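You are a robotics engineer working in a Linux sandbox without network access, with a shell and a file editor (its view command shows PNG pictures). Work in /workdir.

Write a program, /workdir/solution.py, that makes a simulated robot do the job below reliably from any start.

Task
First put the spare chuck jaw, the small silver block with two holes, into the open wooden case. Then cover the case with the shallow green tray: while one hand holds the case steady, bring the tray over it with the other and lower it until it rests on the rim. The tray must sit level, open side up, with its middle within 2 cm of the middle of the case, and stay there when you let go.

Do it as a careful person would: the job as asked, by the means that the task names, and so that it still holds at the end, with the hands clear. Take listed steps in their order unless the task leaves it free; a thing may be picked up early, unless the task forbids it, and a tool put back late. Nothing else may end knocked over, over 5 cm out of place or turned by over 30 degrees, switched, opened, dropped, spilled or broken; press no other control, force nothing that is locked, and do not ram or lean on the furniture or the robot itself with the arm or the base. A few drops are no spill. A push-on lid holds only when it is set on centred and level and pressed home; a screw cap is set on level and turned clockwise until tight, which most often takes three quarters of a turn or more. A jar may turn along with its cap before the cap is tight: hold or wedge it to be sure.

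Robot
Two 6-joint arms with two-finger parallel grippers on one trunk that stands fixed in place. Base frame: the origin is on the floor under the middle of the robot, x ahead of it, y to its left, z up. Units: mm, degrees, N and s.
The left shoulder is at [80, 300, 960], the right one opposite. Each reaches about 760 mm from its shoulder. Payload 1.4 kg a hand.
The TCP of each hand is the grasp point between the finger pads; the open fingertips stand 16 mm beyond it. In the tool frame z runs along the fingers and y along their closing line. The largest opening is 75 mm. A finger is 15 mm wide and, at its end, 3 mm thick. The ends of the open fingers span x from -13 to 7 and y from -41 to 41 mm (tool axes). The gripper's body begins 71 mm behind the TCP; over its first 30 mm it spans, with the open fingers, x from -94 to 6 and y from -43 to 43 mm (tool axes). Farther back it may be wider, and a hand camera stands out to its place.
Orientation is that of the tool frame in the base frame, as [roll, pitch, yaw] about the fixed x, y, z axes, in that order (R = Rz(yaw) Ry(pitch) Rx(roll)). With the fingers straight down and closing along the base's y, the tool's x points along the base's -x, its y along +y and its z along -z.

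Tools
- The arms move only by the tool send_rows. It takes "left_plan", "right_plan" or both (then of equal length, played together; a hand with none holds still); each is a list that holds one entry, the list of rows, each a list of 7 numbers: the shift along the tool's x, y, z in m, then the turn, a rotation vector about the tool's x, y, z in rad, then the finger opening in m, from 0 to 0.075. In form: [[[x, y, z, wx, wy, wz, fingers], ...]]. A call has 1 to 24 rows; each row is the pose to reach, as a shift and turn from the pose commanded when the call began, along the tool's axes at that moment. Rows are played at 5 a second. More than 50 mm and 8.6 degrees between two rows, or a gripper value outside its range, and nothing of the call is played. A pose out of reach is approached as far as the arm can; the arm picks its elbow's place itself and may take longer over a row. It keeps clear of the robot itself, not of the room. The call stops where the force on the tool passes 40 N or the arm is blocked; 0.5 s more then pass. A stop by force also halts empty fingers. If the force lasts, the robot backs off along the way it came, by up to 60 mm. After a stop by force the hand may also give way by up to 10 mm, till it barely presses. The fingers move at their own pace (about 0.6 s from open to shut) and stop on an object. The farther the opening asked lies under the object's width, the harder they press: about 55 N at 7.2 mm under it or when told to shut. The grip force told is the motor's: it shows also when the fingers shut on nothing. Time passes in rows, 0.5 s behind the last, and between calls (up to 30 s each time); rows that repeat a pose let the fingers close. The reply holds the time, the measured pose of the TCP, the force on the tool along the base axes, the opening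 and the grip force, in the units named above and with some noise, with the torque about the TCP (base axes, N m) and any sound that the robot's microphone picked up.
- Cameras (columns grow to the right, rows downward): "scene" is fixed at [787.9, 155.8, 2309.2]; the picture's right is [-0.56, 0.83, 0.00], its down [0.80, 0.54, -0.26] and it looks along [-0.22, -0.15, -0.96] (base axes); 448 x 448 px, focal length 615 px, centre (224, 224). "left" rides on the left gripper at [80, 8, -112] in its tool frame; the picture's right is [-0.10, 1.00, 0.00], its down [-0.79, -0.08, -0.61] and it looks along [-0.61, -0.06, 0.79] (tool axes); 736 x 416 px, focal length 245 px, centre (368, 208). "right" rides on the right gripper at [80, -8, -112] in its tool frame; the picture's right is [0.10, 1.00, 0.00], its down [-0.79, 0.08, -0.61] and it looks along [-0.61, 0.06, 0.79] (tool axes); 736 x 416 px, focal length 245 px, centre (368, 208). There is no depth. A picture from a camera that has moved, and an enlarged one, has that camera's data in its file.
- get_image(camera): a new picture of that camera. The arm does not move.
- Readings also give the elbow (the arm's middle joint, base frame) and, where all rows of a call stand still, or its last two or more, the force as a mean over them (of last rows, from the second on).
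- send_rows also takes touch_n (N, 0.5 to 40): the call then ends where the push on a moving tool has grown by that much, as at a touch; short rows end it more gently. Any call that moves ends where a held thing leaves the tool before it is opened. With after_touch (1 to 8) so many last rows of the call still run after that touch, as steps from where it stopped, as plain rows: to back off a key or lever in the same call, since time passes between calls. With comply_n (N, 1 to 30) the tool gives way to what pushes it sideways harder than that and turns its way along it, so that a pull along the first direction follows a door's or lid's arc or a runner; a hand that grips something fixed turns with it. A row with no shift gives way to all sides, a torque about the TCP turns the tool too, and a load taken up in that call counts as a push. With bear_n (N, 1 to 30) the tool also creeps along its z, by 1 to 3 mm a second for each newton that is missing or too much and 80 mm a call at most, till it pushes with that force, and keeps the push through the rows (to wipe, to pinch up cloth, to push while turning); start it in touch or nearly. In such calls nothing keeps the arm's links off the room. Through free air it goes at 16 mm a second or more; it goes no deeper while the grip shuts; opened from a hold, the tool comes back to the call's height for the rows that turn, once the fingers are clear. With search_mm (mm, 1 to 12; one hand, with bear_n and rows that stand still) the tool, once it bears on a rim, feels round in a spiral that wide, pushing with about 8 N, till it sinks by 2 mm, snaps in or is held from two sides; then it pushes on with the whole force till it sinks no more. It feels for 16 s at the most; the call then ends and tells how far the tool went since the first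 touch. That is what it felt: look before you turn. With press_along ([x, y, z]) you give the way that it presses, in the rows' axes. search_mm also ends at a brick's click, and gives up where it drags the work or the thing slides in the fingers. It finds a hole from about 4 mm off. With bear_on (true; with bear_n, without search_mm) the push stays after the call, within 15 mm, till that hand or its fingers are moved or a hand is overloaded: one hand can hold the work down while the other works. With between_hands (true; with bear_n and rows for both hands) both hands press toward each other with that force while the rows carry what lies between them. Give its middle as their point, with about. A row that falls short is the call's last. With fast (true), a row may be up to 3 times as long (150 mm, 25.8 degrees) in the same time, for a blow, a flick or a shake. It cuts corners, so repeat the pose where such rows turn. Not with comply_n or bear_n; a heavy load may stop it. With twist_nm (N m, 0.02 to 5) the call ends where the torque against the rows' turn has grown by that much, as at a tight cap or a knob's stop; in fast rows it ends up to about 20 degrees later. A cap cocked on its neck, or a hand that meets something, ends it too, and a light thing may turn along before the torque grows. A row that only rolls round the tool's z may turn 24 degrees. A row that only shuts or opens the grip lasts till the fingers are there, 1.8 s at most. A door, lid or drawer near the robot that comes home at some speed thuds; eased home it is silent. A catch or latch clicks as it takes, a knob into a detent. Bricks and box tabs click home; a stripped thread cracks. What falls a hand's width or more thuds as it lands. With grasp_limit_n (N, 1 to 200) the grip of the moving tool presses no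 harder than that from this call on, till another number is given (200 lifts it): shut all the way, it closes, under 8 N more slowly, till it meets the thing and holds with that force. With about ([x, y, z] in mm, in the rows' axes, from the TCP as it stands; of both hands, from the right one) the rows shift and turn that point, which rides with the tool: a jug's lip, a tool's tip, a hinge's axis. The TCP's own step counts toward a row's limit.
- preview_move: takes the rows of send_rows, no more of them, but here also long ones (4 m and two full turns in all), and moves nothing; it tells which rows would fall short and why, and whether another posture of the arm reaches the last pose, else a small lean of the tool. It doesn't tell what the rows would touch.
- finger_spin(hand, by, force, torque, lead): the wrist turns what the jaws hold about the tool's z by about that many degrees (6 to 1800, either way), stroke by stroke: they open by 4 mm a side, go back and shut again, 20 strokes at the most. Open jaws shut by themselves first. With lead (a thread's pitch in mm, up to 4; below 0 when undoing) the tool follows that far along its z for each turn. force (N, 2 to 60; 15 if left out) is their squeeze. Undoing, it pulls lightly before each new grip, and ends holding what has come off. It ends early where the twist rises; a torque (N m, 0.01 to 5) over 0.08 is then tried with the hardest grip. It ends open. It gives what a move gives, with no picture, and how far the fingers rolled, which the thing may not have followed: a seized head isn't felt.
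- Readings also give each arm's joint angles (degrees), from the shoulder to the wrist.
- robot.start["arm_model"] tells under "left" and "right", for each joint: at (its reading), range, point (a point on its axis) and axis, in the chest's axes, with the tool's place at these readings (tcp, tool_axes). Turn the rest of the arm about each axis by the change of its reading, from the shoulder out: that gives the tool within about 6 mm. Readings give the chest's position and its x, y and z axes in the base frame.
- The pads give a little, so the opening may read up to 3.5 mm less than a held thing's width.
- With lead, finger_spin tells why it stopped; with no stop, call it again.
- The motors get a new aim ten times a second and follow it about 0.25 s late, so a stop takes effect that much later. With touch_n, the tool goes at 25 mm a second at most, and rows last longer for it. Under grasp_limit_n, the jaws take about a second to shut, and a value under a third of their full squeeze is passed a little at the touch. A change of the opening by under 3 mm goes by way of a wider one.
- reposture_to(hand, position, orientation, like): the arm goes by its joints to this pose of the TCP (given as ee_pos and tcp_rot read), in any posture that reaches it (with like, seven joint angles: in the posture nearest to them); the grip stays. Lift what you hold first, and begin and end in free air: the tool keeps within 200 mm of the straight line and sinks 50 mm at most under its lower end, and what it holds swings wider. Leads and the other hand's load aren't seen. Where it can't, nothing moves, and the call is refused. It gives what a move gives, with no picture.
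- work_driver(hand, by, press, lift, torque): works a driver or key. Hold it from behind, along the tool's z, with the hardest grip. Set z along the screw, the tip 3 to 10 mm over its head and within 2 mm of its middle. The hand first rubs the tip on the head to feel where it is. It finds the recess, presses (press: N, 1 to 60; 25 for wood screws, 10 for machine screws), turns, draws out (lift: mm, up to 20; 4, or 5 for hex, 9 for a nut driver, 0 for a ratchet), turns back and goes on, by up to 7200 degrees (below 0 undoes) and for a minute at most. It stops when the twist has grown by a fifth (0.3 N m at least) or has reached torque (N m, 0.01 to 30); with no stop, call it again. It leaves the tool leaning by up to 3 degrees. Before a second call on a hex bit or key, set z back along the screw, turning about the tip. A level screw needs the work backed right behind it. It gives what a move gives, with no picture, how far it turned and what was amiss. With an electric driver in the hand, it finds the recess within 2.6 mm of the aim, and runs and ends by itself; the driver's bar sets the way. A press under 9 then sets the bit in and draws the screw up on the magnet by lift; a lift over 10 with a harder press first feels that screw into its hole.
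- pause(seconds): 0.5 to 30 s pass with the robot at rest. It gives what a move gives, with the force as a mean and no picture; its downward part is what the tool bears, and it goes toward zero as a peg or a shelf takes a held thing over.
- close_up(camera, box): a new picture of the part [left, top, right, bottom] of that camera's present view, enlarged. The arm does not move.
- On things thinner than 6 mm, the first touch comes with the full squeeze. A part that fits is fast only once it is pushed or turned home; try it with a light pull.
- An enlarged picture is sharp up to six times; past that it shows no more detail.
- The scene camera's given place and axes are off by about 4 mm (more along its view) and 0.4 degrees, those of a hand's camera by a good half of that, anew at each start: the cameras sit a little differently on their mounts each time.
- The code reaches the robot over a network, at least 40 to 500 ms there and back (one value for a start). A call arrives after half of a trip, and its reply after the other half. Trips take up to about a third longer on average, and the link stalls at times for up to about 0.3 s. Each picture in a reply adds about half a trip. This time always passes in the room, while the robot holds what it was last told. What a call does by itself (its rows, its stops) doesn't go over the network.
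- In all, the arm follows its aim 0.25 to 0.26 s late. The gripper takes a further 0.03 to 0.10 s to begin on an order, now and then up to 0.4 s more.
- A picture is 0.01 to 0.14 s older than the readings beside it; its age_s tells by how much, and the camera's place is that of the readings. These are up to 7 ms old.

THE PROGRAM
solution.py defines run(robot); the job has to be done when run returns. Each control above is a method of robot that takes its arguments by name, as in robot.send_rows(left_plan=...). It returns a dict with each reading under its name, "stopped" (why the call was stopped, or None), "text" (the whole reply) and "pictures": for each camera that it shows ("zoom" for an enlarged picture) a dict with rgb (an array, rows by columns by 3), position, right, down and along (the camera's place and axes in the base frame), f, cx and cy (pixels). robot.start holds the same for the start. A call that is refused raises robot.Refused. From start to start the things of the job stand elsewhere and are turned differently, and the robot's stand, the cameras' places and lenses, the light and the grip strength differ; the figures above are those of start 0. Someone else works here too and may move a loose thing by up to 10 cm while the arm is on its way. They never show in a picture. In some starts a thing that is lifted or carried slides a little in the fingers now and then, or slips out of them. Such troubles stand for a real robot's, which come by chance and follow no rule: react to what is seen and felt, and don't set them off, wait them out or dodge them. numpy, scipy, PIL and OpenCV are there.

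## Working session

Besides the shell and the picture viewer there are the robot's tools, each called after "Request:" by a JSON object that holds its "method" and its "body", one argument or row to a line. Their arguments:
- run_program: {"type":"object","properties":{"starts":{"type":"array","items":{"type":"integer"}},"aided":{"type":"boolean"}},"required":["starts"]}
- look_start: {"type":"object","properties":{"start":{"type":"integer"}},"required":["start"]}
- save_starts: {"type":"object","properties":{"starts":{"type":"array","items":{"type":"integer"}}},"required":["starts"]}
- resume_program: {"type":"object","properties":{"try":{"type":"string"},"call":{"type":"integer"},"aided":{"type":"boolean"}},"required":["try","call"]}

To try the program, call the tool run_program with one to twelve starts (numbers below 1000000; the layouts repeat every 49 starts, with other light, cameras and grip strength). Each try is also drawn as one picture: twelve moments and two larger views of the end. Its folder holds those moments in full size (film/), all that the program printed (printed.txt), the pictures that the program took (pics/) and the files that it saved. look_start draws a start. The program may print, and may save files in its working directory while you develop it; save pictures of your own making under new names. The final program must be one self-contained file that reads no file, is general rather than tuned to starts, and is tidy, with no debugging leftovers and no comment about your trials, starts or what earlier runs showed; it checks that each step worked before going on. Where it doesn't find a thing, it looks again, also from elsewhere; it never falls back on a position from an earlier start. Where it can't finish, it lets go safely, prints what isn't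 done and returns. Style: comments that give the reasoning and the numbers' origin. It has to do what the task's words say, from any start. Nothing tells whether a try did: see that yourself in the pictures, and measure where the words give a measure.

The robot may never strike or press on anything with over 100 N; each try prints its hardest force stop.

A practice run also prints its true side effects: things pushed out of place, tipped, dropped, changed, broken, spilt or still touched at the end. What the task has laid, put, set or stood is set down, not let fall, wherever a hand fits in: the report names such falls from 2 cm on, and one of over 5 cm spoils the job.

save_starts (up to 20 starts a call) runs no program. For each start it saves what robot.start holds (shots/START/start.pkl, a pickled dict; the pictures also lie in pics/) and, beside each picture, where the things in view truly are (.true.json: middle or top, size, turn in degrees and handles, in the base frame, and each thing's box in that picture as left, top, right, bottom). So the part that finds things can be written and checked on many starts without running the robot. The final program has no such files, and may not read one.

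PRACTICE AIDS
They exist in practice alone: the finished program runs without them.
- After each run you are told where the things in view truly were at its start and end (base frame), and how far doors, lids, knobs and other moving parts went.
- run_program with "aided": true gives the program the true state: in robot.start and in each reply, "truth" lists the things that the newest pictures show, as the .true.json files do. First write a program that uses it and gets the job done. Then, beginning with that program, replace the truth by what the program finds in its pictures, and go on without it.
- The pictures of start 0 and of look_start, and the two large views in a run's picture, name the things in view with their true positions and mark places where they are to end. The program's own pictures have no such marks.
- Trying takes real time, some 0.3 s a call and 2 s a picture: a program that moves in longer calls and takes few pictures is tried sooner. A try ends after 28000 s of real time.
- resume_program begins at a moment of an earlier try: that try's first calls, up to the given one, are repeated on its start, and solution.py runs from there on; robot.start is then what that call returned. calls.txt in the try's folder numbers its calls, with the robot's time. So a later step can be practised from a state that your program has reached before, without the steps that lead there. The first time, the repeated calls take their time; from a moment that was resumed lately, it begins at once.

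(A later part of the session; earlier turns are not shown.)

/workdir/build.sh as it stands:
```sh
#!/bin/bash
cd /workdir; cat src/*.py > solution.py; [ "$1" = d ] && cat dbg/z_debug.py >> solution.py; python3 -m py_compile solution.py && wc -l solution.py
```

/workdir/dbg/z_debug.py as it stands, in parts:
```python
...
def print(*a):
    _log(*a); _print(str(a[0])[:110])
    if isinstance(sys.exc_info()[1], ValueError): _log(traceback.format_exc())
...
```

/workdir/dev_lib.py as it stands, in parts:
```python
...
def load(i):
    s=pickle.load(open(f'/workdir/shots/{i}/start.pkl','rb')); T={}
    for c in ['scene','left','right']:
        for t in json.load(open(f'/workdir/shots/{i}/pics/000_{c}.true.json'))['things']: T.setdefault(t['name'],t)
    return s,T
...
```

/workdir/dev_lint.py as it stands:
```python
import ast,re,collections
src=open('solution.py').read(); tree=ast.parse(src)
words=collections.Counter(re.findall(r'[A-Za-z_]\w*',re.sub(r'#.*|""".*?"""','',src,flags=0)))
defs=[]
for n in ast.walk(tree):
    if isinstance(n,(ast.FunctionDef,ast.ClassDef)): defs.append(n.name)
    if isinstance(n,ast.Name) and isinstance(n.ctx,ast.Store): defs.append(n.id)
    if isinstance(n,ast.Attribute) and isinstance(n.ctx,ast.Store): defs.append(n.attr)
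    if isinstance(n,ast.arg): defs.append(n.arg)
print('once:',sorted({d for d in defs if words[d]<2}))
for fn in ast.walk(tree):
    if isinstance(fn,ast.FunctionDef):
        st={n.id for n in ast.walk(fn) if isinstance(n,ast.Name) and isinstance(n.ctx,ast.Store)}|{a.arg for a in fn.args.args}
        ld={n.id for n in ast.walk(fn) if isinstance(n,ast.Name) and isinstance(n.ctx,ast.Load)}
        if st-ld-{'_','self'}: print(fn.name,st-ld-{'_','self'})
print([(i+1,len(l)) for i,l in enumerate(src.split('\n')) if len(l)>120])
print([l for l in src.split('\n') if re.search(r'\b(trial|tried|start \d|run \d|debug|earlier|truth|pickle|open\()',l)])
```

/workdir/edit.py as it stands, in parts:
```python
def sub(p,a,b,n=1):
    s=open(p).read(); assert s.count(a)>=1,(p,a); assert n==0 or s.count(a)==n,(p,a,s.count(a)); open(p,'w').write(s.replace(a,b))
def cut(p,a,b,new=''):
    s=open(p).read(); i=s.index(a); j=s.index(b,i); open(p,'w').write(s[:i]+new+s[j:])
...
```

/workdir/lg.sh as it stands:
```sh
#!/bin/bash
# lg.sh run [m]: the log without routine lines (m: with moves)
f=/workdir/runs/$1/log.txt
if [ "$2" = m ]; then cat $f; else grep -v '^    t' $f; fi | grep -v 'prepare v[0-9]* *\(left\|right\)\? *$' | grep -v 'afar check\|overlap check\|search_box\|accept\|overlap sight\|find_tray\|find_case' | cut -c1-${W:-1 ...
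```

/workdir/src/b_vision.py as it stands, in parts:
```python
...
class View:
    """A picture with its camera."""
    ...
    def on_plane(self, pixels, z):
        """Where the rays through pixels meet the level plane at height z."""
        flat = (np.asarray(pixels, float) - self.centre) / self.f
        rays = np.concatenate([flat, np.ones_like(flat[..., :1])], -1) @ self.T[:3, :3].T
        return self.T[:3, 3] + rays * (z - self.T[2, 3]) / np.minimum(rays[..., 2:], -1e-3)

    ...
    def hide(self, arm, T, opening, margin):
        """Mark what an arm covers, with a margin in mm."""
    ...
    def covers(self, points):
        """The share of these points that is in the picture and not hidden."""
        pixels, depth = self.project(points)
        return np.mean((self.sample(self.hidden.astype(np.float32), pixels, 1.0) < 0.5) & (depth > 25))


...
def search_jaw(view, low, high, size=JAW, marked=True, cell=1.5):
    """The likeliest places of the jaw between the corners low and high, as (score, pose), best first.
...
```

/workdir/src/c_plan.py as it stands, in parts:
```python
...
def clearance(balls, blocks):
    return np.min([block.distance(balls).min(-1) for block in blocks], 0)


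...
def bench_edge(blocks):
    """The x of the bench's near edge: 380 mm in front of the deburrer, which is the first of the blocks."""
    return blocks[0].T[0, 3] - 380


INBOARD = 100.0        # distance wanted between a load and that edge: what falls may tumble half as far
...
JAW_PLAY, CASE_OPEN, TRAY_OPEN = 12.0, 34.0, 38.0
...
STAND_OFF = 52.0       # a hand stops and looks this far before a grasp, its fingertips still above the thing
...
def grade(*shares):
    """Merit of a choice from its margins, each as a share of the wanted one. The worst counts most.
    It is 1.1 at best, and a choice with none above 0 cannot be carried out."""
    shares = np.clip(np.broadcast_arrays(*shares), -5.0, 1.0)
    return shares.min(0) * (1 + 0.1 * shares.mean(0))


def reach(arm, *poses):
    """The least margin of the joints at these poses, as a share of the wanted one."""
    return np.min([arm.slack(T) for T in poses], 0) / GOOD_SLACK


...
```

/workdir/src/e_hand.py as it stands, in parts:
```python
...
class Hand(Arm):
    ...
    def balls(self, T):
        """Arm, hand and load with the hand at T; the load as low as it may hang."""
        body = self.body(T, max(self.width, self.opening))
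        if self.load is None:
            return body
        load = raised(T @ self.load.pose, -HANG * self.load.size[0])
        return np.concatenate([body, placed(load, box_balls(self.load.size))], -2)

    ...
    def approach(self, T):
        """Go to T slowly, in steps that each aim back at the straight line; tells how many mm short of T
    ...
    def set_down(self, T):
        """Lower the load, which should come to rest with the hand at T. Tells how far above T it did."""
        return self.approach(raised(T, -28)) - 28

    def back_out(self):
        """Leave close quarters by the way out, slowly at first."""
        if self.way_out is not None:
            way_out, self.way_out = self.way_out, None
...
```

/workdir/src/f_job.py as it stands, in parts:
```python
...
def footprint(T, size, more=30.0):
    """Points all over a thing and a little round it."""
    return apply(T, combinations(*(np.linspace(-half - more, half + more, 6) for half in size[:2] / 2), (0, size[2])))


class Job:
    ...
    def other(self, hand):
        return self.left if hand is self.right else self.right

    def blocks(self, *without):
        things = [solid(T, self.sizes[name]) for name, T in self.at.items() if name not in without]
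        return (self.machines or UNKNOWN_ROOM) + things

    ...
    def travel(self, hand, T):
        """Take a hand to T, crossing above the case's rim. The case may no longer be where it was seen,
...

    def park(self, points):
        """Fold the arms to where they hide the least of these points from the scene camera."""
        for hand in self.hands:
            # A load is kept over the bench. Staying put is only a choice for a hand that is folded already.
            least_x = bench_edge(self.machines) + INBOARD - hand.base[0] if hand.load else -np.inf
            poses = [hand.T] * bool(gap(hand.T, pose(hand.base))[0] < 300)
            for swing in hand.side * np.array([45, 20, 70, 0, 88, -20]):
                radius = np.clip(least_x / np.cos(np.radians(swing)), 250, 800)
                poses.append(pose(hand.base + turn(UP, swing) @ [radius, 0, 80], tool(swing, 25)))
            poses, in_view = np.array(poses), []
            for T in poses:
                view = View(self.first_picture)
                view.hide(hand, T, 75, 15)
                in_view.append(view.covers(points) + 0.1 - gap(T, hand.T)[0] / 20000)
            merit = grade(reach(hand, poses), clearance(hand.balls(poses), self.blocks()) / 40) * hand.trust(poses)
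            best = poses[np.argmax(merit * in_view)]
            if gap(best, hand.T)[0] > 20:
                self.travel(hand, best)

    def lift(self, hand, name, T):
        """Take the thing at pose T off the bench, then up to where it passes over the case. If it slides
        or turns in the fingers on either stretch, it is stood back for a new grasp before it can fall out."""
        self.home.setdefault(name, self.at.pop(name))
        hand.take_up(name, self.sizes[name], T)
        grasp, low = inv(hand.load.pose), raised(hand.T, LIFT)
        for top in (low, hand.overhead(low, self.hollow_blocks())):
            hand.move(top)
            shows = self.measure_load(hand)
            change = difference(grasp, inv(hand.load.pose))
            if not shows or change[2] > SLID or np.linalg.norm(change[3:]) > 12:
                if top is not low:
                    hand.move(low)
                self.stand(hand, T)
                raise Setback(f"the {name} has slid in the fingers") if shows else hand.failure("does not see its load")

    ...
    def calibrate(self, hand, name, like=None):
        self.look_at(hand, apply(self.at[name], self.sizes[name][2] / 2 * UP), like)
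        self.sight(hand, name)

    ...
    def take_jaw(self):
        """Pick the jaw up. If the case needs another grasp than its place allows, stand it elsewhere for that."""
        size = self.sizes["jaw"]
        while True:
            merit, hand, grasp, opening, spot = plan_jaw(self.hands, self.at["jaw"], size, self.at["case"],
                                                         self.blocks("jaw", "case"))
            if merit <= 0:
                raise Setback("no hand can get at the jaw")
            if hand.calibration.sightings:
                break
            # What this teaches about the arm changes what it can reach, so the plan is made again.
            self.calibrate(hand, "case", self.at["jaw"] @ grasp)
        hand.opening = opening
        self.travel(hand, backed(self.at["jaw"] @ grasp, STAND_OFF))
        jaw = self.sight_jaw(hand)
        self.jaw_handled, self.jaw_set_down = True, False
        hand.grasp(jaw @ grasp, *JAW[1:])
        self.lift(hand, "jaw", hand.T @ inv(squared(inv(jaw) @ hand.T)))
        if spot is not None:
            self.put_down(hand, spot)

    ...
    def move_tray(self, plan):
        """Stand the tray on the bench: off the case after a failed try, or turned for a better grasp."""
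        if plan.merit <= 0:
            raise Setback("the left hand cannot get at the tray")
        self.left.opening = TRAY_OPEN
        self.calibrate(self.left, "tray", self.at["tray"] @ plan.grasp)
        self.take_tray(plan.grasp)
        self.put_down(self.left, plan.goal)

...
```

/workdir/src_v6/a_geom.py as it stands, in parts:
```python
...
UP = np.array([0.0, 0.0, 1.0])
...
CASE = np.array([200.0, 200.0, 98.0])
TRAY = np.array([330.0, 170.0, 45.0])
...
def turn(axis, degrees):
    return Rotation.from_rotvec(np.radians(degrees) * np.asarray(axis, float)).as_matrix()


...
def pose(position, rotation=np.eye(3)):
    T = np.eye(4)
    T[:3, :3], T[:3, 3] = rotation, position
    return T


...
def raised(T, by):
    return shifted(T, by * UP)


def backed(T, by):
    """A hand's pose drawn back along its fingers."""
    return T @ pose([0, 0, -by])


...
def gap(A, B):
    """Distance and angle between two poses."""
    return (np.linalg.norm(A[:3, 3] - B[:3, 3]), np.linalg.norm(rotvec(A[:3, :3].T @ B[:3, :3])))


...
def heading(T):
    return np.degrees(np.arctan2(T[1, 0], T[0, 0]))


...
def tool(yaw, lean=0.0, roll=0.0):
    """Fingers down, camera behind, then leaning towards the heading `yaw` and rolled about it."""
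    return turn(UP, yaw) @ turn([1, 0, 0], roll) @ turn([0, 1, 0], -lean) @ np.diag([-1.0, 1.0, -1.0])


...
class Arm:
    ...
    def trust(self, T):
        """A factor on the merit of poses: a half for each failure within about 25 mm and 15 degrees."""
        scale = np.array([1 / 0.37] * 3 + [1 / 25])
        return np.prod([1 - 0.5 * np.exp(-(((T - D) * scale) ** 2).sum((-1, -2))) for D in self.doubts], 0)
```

View /workdir/runs/039_start2002/film.png

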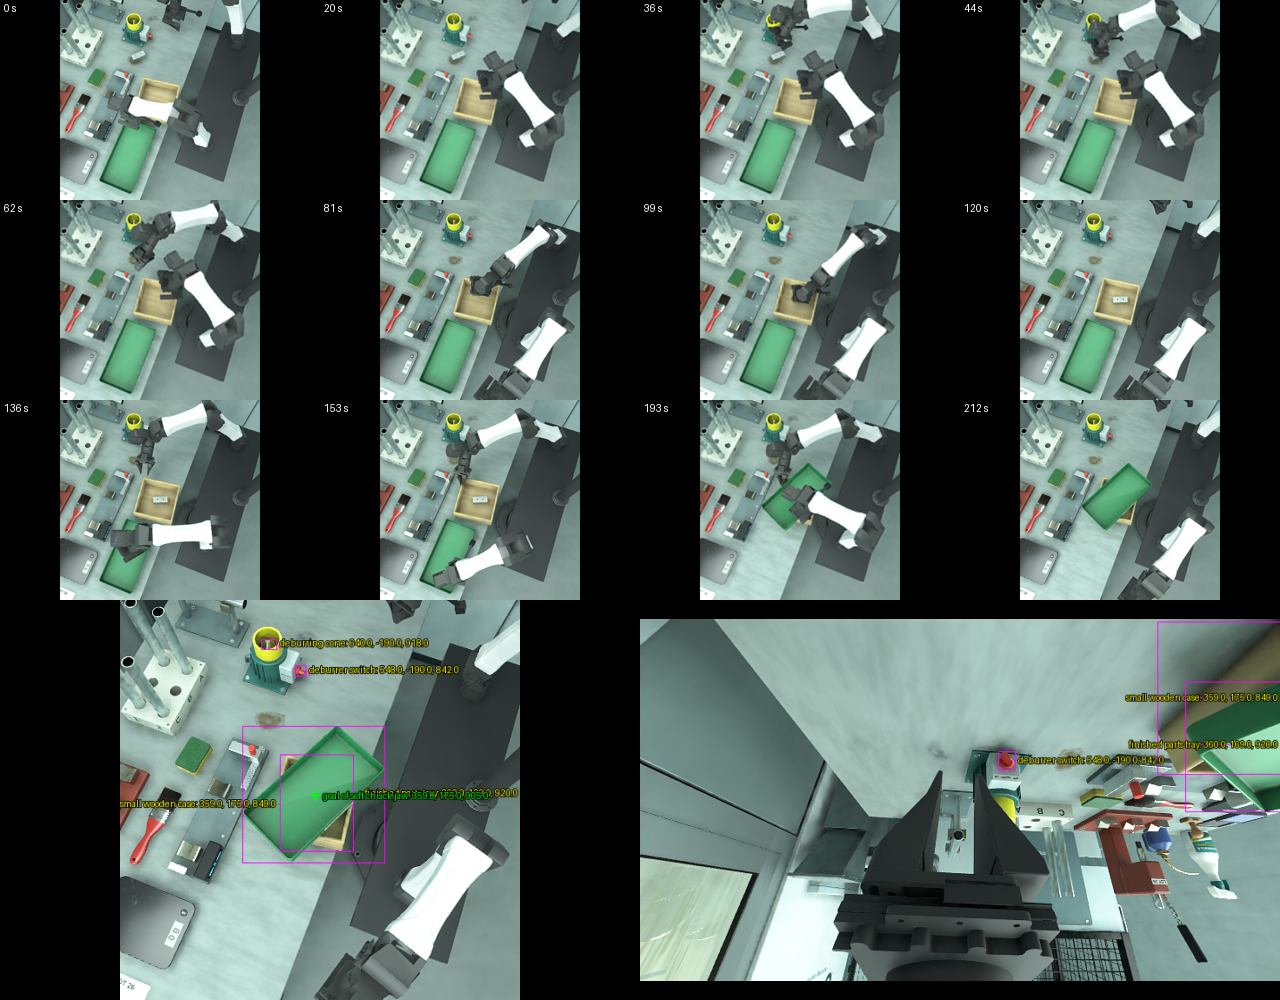

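View /workdir/runs/039_start2003/film.png

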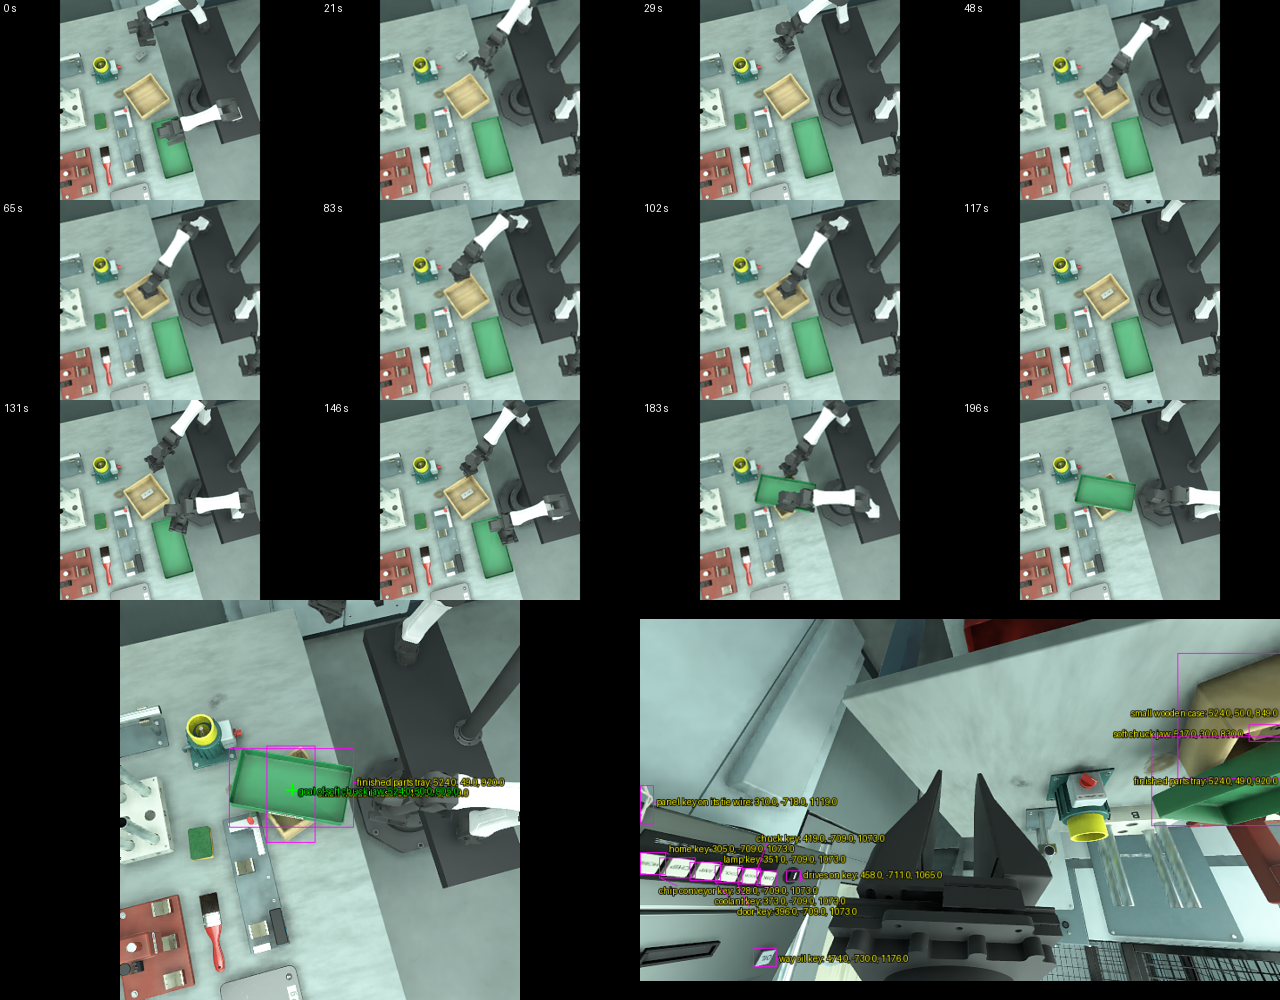

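View /workdir/runs/039_start2011/film.png

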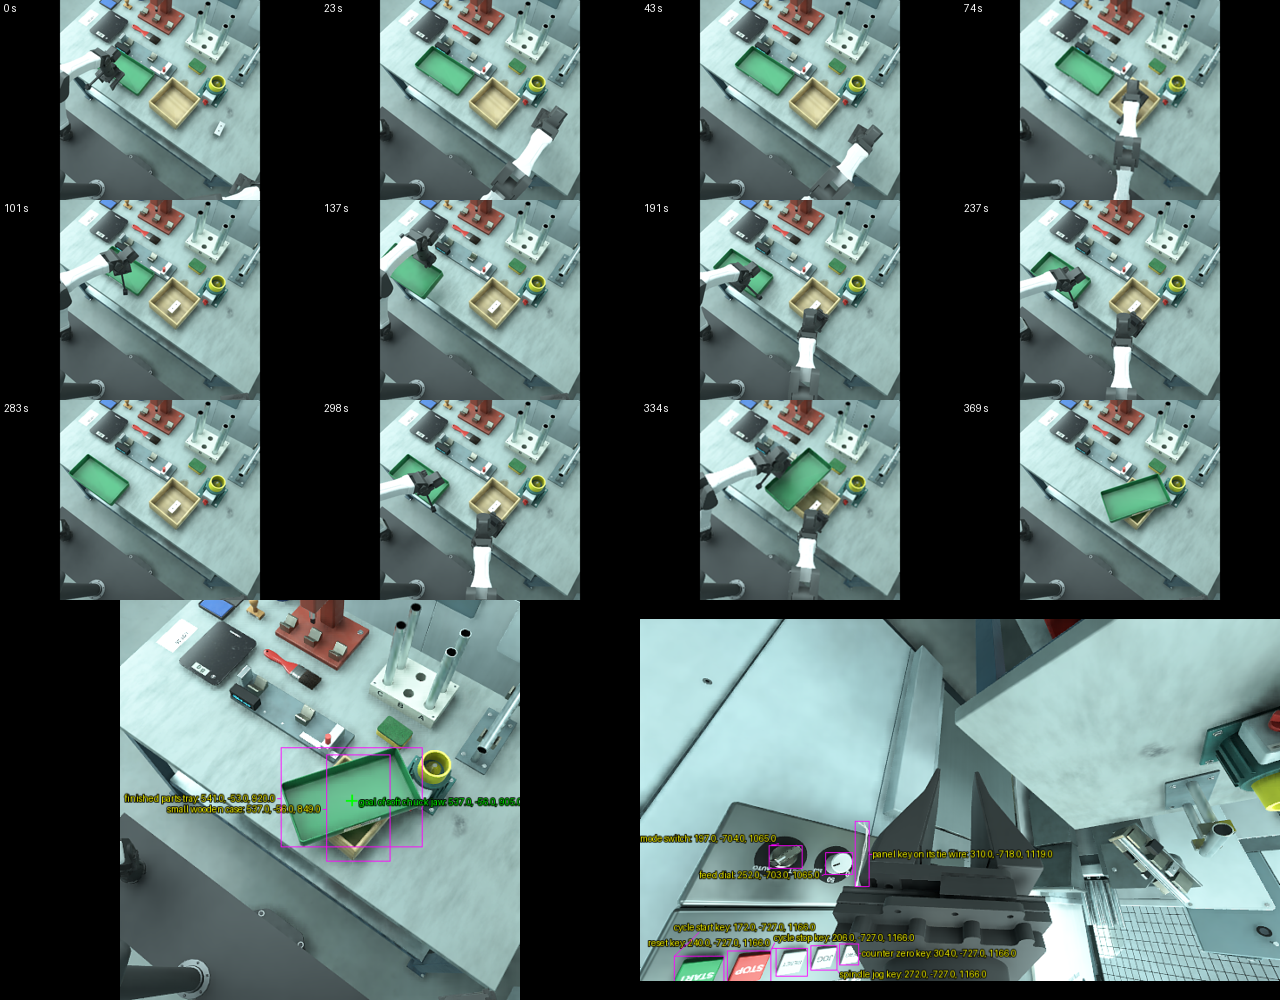

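```bash
cd /workdir; python3 - <<'E'
from edit import *
cut(J,"    def park(self, points):","    def lift(self, hand, name, T):",'''    def park(self, hand, points):
        """Fold an arm to where it hides the least of these points from the scene camera."""
        # A load is kept over the bench. Staying put is only a choice for a hand that is folded already.
        least_x = bench_edge(self.machines) + INBOARD - hand.base[0] if hand.load else -np.inf
        poses = [hand.T] * bool(gap(hand.T, pose(hand.base))[0] < 300)
        for swing in hand.side * np.array([45, 20, 70, 0, 88, -20]):
            radius = np.clip(least_x / np.cos(np.radians(swing)), 250, 800)
            poses.append(pose(hand.base + turn(UP, swing) @ [radius, 0, 80], tool(swing, 25)))
        poses, in_view = np.array(poses), []
        for T in poses:
            view = View(self.first_picture)
            view.hide(hand, T, 75, 15)
            in_view.append(view.covers(points) + 0.1 - gap(T, hand.T)[0] / 20000)
        merit = grade(reach(hand, poses), clearance(hand.balls(poses), self.blocks()) / 40) * hand.trust(poses)
        best = poses[np.argmax(merit * in_view)]
        if gap(best, hand.T)[0] > 20:
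            self.travel(hand, best)

''')
E
sed -n '/def park/,/def lift/p' src/f_job.py | tail -5; grep -n "park" src/*.py dbg/*.py; cat edit.py
```

```text
        best = poses[np.argmax(merit * in_view)]
        if gap(best, hand.T)[0] > 20:
            self.travel(hand, best)

    def lift(self, hand, name, T):
src/f_job.py:79:    def park(self, hand, points):
src/f_job.py:327:            self.park(points)
def sub(p,a,b,n=1):
    s=open(p).read(); assert s.count(a)>=1,(p,a); assert n==0 or s.count(a)==n,(p,a,s.count(a)); open(p,'w').write(s.replace(a,b))
def cut(p,a,b,new=''):
    s=open(p).read(); i=s.index(a); j=s.index(b,i); open(p,'w').write(s[:i]+new+s[j:])
A,V,P,C,H,J='src/a_geom.py','src/b_vision.py','src/c_plan.py','src/d_calib.py','src/e_hand.py','src/f_job.py'
```

```bash
cd /workdir; python3 - <<'E'
from edit import *
sub(J,"            self.park(points)\n","            for hand in self.hands:\n                self.park(hand, points)\n")
sub(J,'''        hand.opening = opening
        self.travel(hand, backed(self.at["jaw"] @ grasp, STAND_OFF))''','''        self.park(self.other(hand), footprint(self.at["case"], CASE))     # an earlier plan may have brought it out
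        hand.opening = opening
        self.travel(hand, backed(self.at["jaw"] @ grasp, STAND_OFF))''')
sub(J,'''        self.left.opening = TRAY_OPEN
        self.calibrate(self.left, "tray"''','''        self.park(self.right, footprint(self.at["tray"], TRAY))
        self.left.opening = TRAY_OPEN
        self.calibrate(self.left, "tray"''')
E
./build.sh d
```

```text
1973 solution.py
```

Request:
{"method": "run_program", "body": {
  "starts": [2002,2003],
  "aided": true
}}

```text
start 2002: the program ran to its end; ended at 298 s after 169 calls; force stops 0; side effects: none; picture: runs/040_start2002/film.png
truly, at the start (base frame, mm): soft chuck jaw middle [563.0, -48.0, 820.0], turned -133.0 degrees; small wooden case middle [358.0, 174.0, 849.0], turned -172.0 degrees; finished parts tray middle [392.0, 479.0, 822.0], turned -90.0 degrees; deburrer switch middle [548.0, -190.0, 842.0], turned to -40.0 degrees (shut -40.0, open 40.0); deburring cone middle [640.0, -190.0, 918.0], turned to 0.0 degrees (shut 0.0, open 360.0); gauge slide middle [588.0, 105.0, 845.0], slid to 0.0 (shut 0.0, open 56.0); parts scale tare button middle [564.0, 555.0, 819.0], slid to -0.0 (shut 0.0, open 2.0); chip brush middle [745.0, 380.0, 808.0], turned -92.0 degrees; sponge middle [730.0, 160.0, 816.0]; parts scale middle [650.0, 610.0, 809.0], turned -90.0 degrees
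truly, at the end (base frame, mm): small wooden case middle [360.0, 175.0, 849.0], turned -172.0 degrees; finished parts tray middle [357.0, 173.0, 920.0], turned 132.0 degrees; deburrer switch middle [548.0, -190.0, 842.0], turned to -40.0 degrees (shut -40.0, open 40.0); deburring cone middle [640.0, -190.0, 918.0], turned to 0.0 degrees (shut 0.0, open 360.0); chuck key middle [319.0, -709.0, 1073.0], slid to -0.0 (shut 0.0, open 3.0); door key middle [296.0, -709.0, 1073.0], slid to -0.0 (shut 0.0, open 3.0); coolant key middle [273.0, -709.0, 1073.0], slid to -0.0 (shut 0.0, open 3.0); drives on key middle [358.0, -711.0, 1065.0], slid to -0.0 (shut 0.0, open 3.0); lamp key middle [251.0, -709.0, 1073.0], slid to -0.0 (shut 0.0, open 3.0)
truly, parts that move: deburrer switch turns from -40 (shut) to 40 (open) degrees: -40 at the start, -40 to -40 on the way, -40 at the end; deburring cone turns from 0 (shut) to 360 (open) degrees: 0 at the start, 0 to 0 on the way, 0 at the end; gauge slide slides from 0 (shut) to 56 (open) mm: 0 at the start, 0 to 0 on the way, 0 at the end; parts scale tare button slides from 0 (shut) to 2 (open) mm: -0 at the start, -0 to -0 on the way, -0 at the end; door key slides from 0 (shut) to 3 (open) mm: -0 at the start, -0 to -0 on the way, -0 at the end; coolant key slides from 0 (shut) to 3 (open) mm: -0 at the start, -0 to -0 on the way, -0 at the end; lamp key slides from 0 (shut) to 3 (open) mm: -0 at the start, -0 to -0 on the way, -0 at the end; chip conveyor key slides from 0 (shut) to 3 (open) mm: -0 at the start, -0 to -0 on the way, -0 at the end
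Setback: the tray has slid in the fingers.
Done: the jaw is in the case and the tray rests on the rim, 4 mm from the middle.

start 2003: the program ran to its end; ended at 218 s after 141 calls; force stops 0; side effects: none; picture: runs/040_start2003/film.png
truly, at the start (base frame, mm): soft chuck jaw middle [489.0, -232.0, 820.0], turned -154.0 degrees; small wooden case middle [524.0, 50.0, 849.0], turned -160.0 degrees; finished parts tray middle [455.0, 373.0, 822.0], turned -90.0 degrees; deburrer switch middle [648.0, -190.0, 842.0], turned to -40.0 degrees (shut -40.0, open 40.0); gauge slide middle [688.0, 105.0, 845.0], slid to 0.0 (shut 0.0, open 56.0); deburring cone middle [740.0, -190.0, 918.0], turned to 0.0 degrees (shut 0.0, open 360.0); parts scale tare button middle [664.0, 555.0, 819.0], slid to -0.0 (shut 0.0, open 2.0)
truly, at the end (base frame, mm): soft chuck jaw middle [509.0, 45.0, 830.0], turned -160.0 degrees; small wooden case middle [524.0, 50.0, 849.0], turned -159.0 degrees; finished parts tray middle [528.0, 45.0, 920.0], turned 155.0 degrees; home key middle [305.0, -709.0, 1073.0], slid to -0.0 (shut 0.0, open 3.0); chip conveyor key middle [328.0, -709.0, 1073.0], slid to -0.0 (shut 0.0, open 3.0); lamp key middle [351.0, -709.0, 1073.0], slid to -0.0 (shut 0.0, open 3.0); coolant key middle [373.0, -709.0, 1073.0], slid to -0.0 (shut 0.0, open 3.0); door key middle [396.0, -709.0, 1073.0], slid to -0.0 (shut 0.0, open 3.0); panel key on its tie wire middle [310.0, -718.0, 1119.0], turned to 0.0 degrees (shut 0.0, open 6.0); chuck key middle [419.0, -709.0, 1073.0], slid to -0.0 (shut 0.0, open 3.0); drives on key middle [458.0, -711.0, 1065.0], slid to -0.0 (shut 0.0, open 3.0); way oil key middle [474.0, -730.0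, 1176.0], slid to -0.0 (shut 0.0, open 3.0)
truly, parts that move: deburrer switch turns from -40 (shut) to 40 (open) degrees: -40 at the start, -40 to -40 on the way, -40 at the end; gauge slide slides from 0 (shut) to 56 (open) mm: 0 at the start, 0 to 0 on the way, 0 at the end; deburring cone turns from 0 (shut) to 360 (open) degrees: 0 at the start, 0 to 0 on the way, 0 at the end; parts scale tare button slides from 0 (shut) to 2 (open) mm: -0 at the start, -0 to -0 on the way, -0 at the end; drives on key slides from 0 (shut) to 3 (open) mm: -0 at the start, -0 to -0 on the way, -0 at the end; lamp key slides from 0 (shut) to 3 (open) mm: -0 at the start, -0 to -0 on the way, -0 at the end; coolant key slides from 0 (shut) to 3 (open) mm: -0 at the start, -0 to -0 on the way, -0 at the end; door key slides from 0 (shut) to 3 (open) mm: -0 at the start, -0 to -0 on the way, -0 at the end
Setback: the tray has been moved.
Done: the jaw is in the case and the tray rests on the rim, 5 mm from the middle.
```

```bash
cd /workdir; sed -n 26,58p runs/039_start2003/calls.txt | tr '\n' ';'; W=170 ./lg.sh 040_start2003 m | sed -n '/plan_jaw /,/survey/p' | sed -n 22,48p; cat > solution.py <<'E'
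def run(robot):
    s = robot.start
    print({k: v for k, v in s.items() if k.startswith('right') or k in ('stopped',)})
    r = robot.get_image(camera="right")
    print([t for t in r.get('truth') or [] if 'jaw' in t['name'] or 'case' in t['name']])
E
```

```text
26 43.8 s send_rows;27 43.9 s get_image;28 48.1 s send_rows;29 48.1 s get_image;30 48.3 s get_image;31 49.5 s send_rows;32 49.5 s get_image;33 51.3 s send_rows;34 52.6 s send_rows;35 54.0 s send_rows;36 55.4 s send_rows;37 56.8 s send_rows;38 58.2 s send_rows;39 59.5 s send_rows;40 61.0 s send_rows;41 61.9 s send_rows;42 63.3 s send_rows;43 64.8 s send_rows;44 66.2 s send_rows;45 67.4 s send_rows;46 68.9 s send_rows;47 74.7 s send_rows;48 76.3 s send_rows;49 76.4 s get_image;50 77.8 s close_up;51 83.4 s send_rows;52 84.7 s send_rows;53 84.8 s get_image;54 84.9 s get_image;55 86.3 s send_rows;56 86.3 s get_image;57 88.0 s send_rows;58 89.4 s send_rows;    t52.7 r n7  at [ 485. -231.  956.] err [ 2. -0.  3.  1. -0.  0.] F [ 5. -0. -4.] w 31.7  
  prepare v10 right truth [487.0, -235.0, 951.0] yaw -156.0 tilt 1 | est [ 485. -231.  952.] yaw 25 tilt 0.8
  fit_held_jaw 0.68 slide 1.8
  plan_jaw_place 0.80 [505.  44. 810.] 20
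    t57.4 r n16  at [506.  42. 968.] err [ -2.   3. -13.   1.   1.  -1.] F [-12. -11.  -8.] w 31.7  
  cross right slack 12
  prepare v11  truth [507.0, 39.0, 960.0] yaw -159.0 tilt 1 | est [507.  42. 961.] yaw 21 tilt 1.7
  prepare v12 right truth [507.0, 39.0, 960.0] yaw -159.0 tilt 1 | est [507.  42. 961.] yaw 21 tilt 1.7
  fit_outline case share 0.98 seen 388 diff [ 2.2 -0.2  4.2 -0.2 -0.  -0.4] tilt 0.2
  learn right [-4.6  0.2 -4.   0.3  0.7  0.6]
    t58.8 r n2  at [505.  44. 955.] err [-0.  1. -0.  0.  0.  0.] F [-8. -7. -6.] w 31.7  
  prepare v13 right truth [507.0, 42.0, 951.0] yaw -160.0 tilt 1 | est [505.  44. 948.] yaw 20 tilt 0.3
  fit_held_jaw 0.69 slide -2.0
    t60.9 r n4 T at [505.  44. 938.] err [ 0.  0.  5.  1. -0.  0.] F [ 2.  1. -1.] w 31.7  
    t62.3 r n4 T at [505.  45. 920.] err [ 0. -1.  6.  0. -1.  0.] F [-4. -3. -5.] w 31.7  
    t63.9 r n4 T at [506.  45. 907.] err [-1. -1.  0. -0.  0.  0.] F [12. 10. -1.] w 31.7  
    t65.4 r n4 T at [504.  45. 895.] err [ 1. -1.  1. -0.  0.  0.] F [ 3.  3. -1.] w 31.7  
    t66.9 r n4 T at [506.  45. 890.] err [-1. -1. -7. -1.  1.  0.] F [-5. -4. -3.] w 31.7  
    t68.3 r n4 T at [505.  45. 884.] err [ 0. -1. -6. -0.  0.  0.] F [-2. -2. -2.] w 31.7  
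    t69.7 r n4 T at [506.  45. 875.] err [-1. -1. -3. -0.  0.  0.] F [-5. -3. -0.] w 31.7  
    t71.1 r n4 T at [505.  44. 862.] err [ 0.  0.  1.  0. -0. -0.] F [ 1.  0. -1.] w 31.7  
    t72.5 r n4 T at [505.  44. 849.] err [ 0. -0.  2.  0. -0. -0.] F [-4. -3. -2.] w 31.7  
    t73.9 r n4 T at [506.  45. 838.] err [-1. -1. -1.  0. -0. -0.] F [ 0.  0. -2.] w 31.7  
    t75.3 r n4 T at [508.  46. 834.] err [-3. -2. -8. -0.  1. -0.] F [2. 2. 1.] w 31.7  
    t76.7 r n4 T at [507.  47. 833.] err [ -3.  -2. -11.  -1.   1.  -0.] F [1. 1. 5.] w 31.7  
    t77.9 r n2  at [508.  46. 833.] err [-0.  0. 10.  0. -0.  0.] F [-6. -5.  1.] w 31.7  
  set_down -1.0
```

Request:
{"method": "resume_program", "body": {
  "try": "runs/039_start2003",
  "call": 41,
  "aided": true
}}

```text
start 2003: the program ran to its end; ended at 62 s after 1 calls; force stops 0; side effects: soft jaw is still touched; picture: runs/041_start2003/film.png
truly, at the start (base frame, mm): soft chuck jaw middle [489.0, -232.0, 820.0], turned -154.0 degrees; small wooden case middle [524.0, 50.0, 849.0], turned -160.0 degrees; finished parts tray middle [455.0, 373.0, 822.0], turned -90.0 degrees; deburrer switch middle [648.0, -190.0, 842.0], turned to -40.0 degrees (shut -40.0, open 40.0); gauge slide middle [688.0, 105.0, 845.0], slid to 0.0 (shut 0.0, open 56.0); deburring cone middle [740.0, -190.0, 918.0], turned to 0.0 degrees (shut 0.0, open 360.0); parts scale tare button middle [664.0, 555.0, 819.0], slid to -0.0 (shut 0.0, open 2.0)
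truly, at the end (base frame, mm): soft chuck jaw middle [507.0, 43.0, 856.0], turned -160.0 degrees; small wooden case middle [524.0, 50.0, 849.0], turned -160.0 degrees; finished parts tray middle [455.0, 373.0, 822.0], turned -90.0 degrees; gauge slide middle [688.0, 105.0, 845.0], slid to 0.0 (shut 0.0, open 56.0); deburrer switch middle [648.0, -190.0, 842.0], turned to -40.0 degrees (shut -40.0, open 40.0); sponge middle [830.0, 120.0, 816.0]; deburring cone middle [740.0, -190.0, 918.0], turned to 0.0 degrees (shut 0.0, open 360.0)
truly, parts that move: deburrer switch turns from -40 (shut) to 40 (open) degrees: -40 at the start, -40 to -40 on the way, -40 at the end; gauge slide slides from 0 (shut) to 56 (open) mm: 0 at the start, 0 to 0 on the way, 0 at the end; deburring cone turns from 0 (shut) to 360 (open) degrees: 0 at the start, 0 to 0 on the way, 0 at the end; parts scale tare button slides from 0 (shut) to 2 (open) mm: -0 at the start, -0 to -0 on the way, -0 at the end
{'stopped': None, 'right_ee_pos': [511.3, 45.4, 865.7], 'right_tcp_rot': [-179.4, 35.5, -159.7], 'right_force': [-2.4, -2.6, -2.6], 'right_wrist_torque': [0.07, -0.05, -0.01], 'right_grip_width': 31.7, 'right_gripper_force': 55.8, 'right_joint angles': [39.6, 49.6, 0.0, 63.8, 32.7, 101.6, 15.9], 'right_elbow': [230.1, -158.8, 1130.9], "right joints allow a turn about the tool's z of": [100.0, -130.0]}
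[{'name': 'soft chuck jaw', 'centre': [507.0, 43.0, 856.0], 'size': [78.0, 32.0, 40.0], 'yaw': -160.0, 'tilt': 1, 'foot_top_z': [836.0, 876.0]}, {'name': 'small wooden case', 'centre': [524.0, 50.0, 849.0], 'size': [200.0, 200.0, 98.0], 'yaw': -160.0, 'tilt': 0, 'foot_top_z': [800.0, 898.0]}]
```

```bash
cd /workdir; python3 - <<'E'
import glob,re,collections
import numpy as np
res=collections.defaultdict(list)
for f in sorted(glob.glob('runs/0*/log.txt')):
    if int(f[5:8])<30: continue
    last=None
    for l in open(f):
        if 'fit_held_jaw' in l: last='jaw'
        if 'fit_outline tray' in l or 'tray share' in l: last='tray'
        m=re.search(r'set_down (-?[\d.]+)',l)
        if m: res[last].append((float(m[1]),f[5:18]))
for k,v in res.items():
    print(k,len(v),np.round(sorted(x for x,_ in v)).astype(int).tolist()); print([x for x in v if x[0]>9])
E
```

```text
jaw 56 [-6, -6, -6, -5, -5, -4, -4, -4, -4, -4, -4, -3, -3, -3, -3, -3, -2, -2, -2, -2, -2, -1, -1, -1, -1, -1, -1, -1, -1, 0, 0, 0, 1, 1, 1, 1, 2, 2, 2, 2, 2, 2, 3, 3, 3, 4, 4, 5, 5, 6, 7, 9, 9, 11, 12, 19]
[(9.2, '030_start1002'), (19.1, '031_start1068'), (11.7, '032_start1040'), (11.1, '035_start1051'), (9.3, '038_start1071')]
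tray 68 [-7, -5, -5, -4, -4, -4, -3, -3, -3, -2, -2, -2, -2, -2, -2, -2, -2, -2, -1, -1, -1, -1, -1, -1, -1, -1, 0, 0, 0, 0, 0, 0, 0, 0, 0, 0, 0, 1, 1, 1, 1, 1, 1, 1, 1, 1, 1, 1, 2, 2, 2, 2, 2, 2, 2, 2, 2, 2, 3, 3, 4, 4, 4, 6, 7, 7, 8, 8]
[]
```

```bash
cd /workdir; python3 - <<'E'
from edit import *
sub(H,'''        """Lower the load, which should come to rest with the hand at T. Tells how far above T it did."""
        return self.approach(raised(T, -28)) - 28
''','''        """Lower the load, which should come to rest with the hand at T. Tells how far above T it did.
        Friction can stall the arm for a moment too, so a stop higher than the hand's error explains is tried again."""
        below = raised(T, -28)
        height = self.approach(below) - 28
        return height if height < 8 else self.approach(below) - 28
''')
E
./build.sh; python3 dev_lint.py; cat > dev_sheet.py <<'E'
"""contact sheet: for each run the last scene picture before the tray step (jaw in the case) is hard to name, so show film frames"""
import sys,glob,cv2,numpy as np
rows=[]
for r in sys.argv[2:]:
    fr=sorted(glob.glob(f'runs/{r}/film/*.png'))
    ims=[cv2.resize(cv2.imread(fr[k]),(300,300)) for k in map(int,sys.argv[1].split(','))]
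    cv2.putText(ims[0],r[4:],(4,18),0,0.6,(0,0,255),2); rows.append(np.hstack(ims))
if len(rows)%2: rows.append(0*rows[0])
cv2.imwrite('pics/sheet.png',np.vstack([np.hstack(rows[i:i+2]) for i in range(0,len(rows),2)]))
E
python3 dev_sheet.py 8,11 039_start2000 039_start2005 039_start2009 039_start2010; ./build.sh d
```

```text
1899 solution.py
once: ['run']
[]
['        Friction can stall the arm for a moment too, so a stop higher than the hand\'s error explains is tried again."""', '        """Search a picture for the jaw; finds in a whole picture of the scene camera are tried in an enlarged one.', '        self.park(self.other(hand), footprint(self.at["case"], CASE))     # an earlier plan may have brought it out']
1976 solution.py
```

View /workdir/pics/sheet.png

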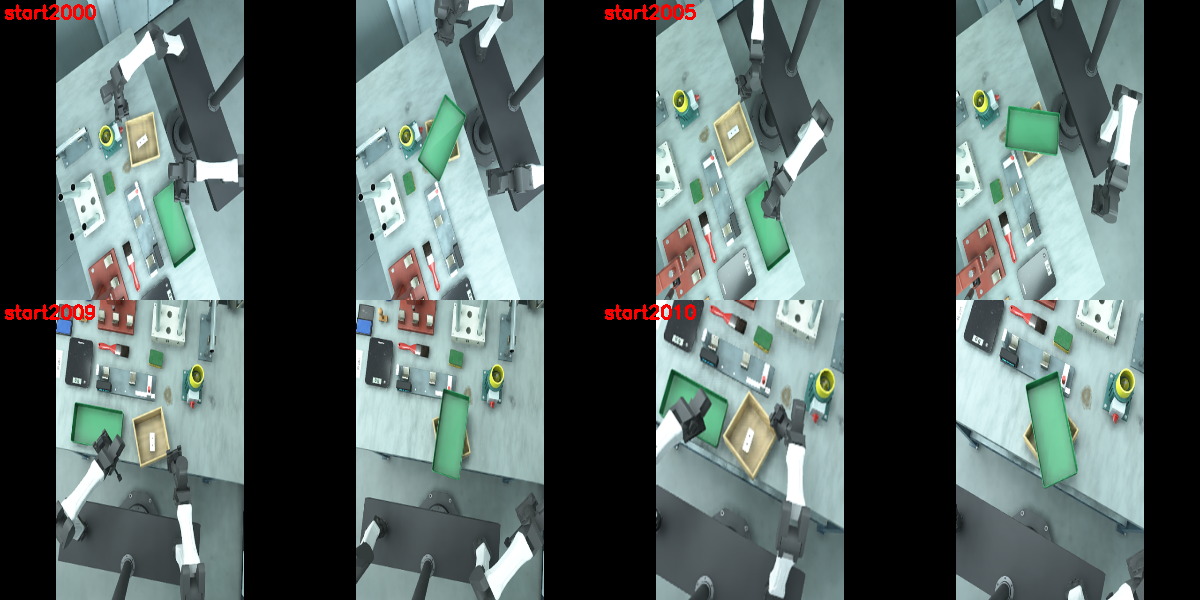

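```bash
cd /workdir; cat > dev_moved.py <<'E'
import sys,glob,json,numpy as np
from PIL import Image
import importlib.util
sp=importlib.util.spec_from_file_location('s','runs/039_start2000/solution.py'); s=importlib.util.module_from_spec(sp); sp.loader.exec_module(s)
for r in sys.argv[1:]:
    out=[]
    for f in sorted(glob.glob(f'runs/{r}/pics/*_zoom.png'))[:6]:
        p=json.load(open(f[:-3]+'json')); p['rgb']=np.array(Image.open(f).convert('RGB')); v=s.View(p)
        mid=v.on_plane(v.size/2,840)[:2]
        fd=s.search_jaw(v,mid-30,mid+30,s.JAW,True,1.0)
        if fd and fd[0][0]>0.45: out.append(f"{f.split('/')[-1][:3]}: {fd[0][1][:2,3].round()} {s.heading(fd[0][1]):.0f}")
    print(r,out)
E
python3 dev_moved.py 039_start2000 039_start2004 039_start2005 039_start2007 039_start2009 039_start2011
```

```text
039_start2000 ['008: [ 550. -297.] 145', '024: [ 504. -248.] 145']
039_start2004 ['008: [ 611. -267.] 150', '023: [ 520. -296.] 150']
039_start2005 ['008: [ 540. -131.] 110', '025: [ 450. -106.] 110']
039_start2007 ['008: [ 565. -139.] 65', '060: [493. -57.] 155', '078: [473.   2.] 155']
039_start2009 ['008: [ 579. -375.] 130', '024: [ 501. -349.] 130']
039_start2011 ['008: [ 564. -323.] 5', '025: [ 517. -347.] 5']
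```

```bash
cd /workdir; ./build.sh; rm -rf src_v6; cp -r src src_v6
```

```text
1899 solution.py
```

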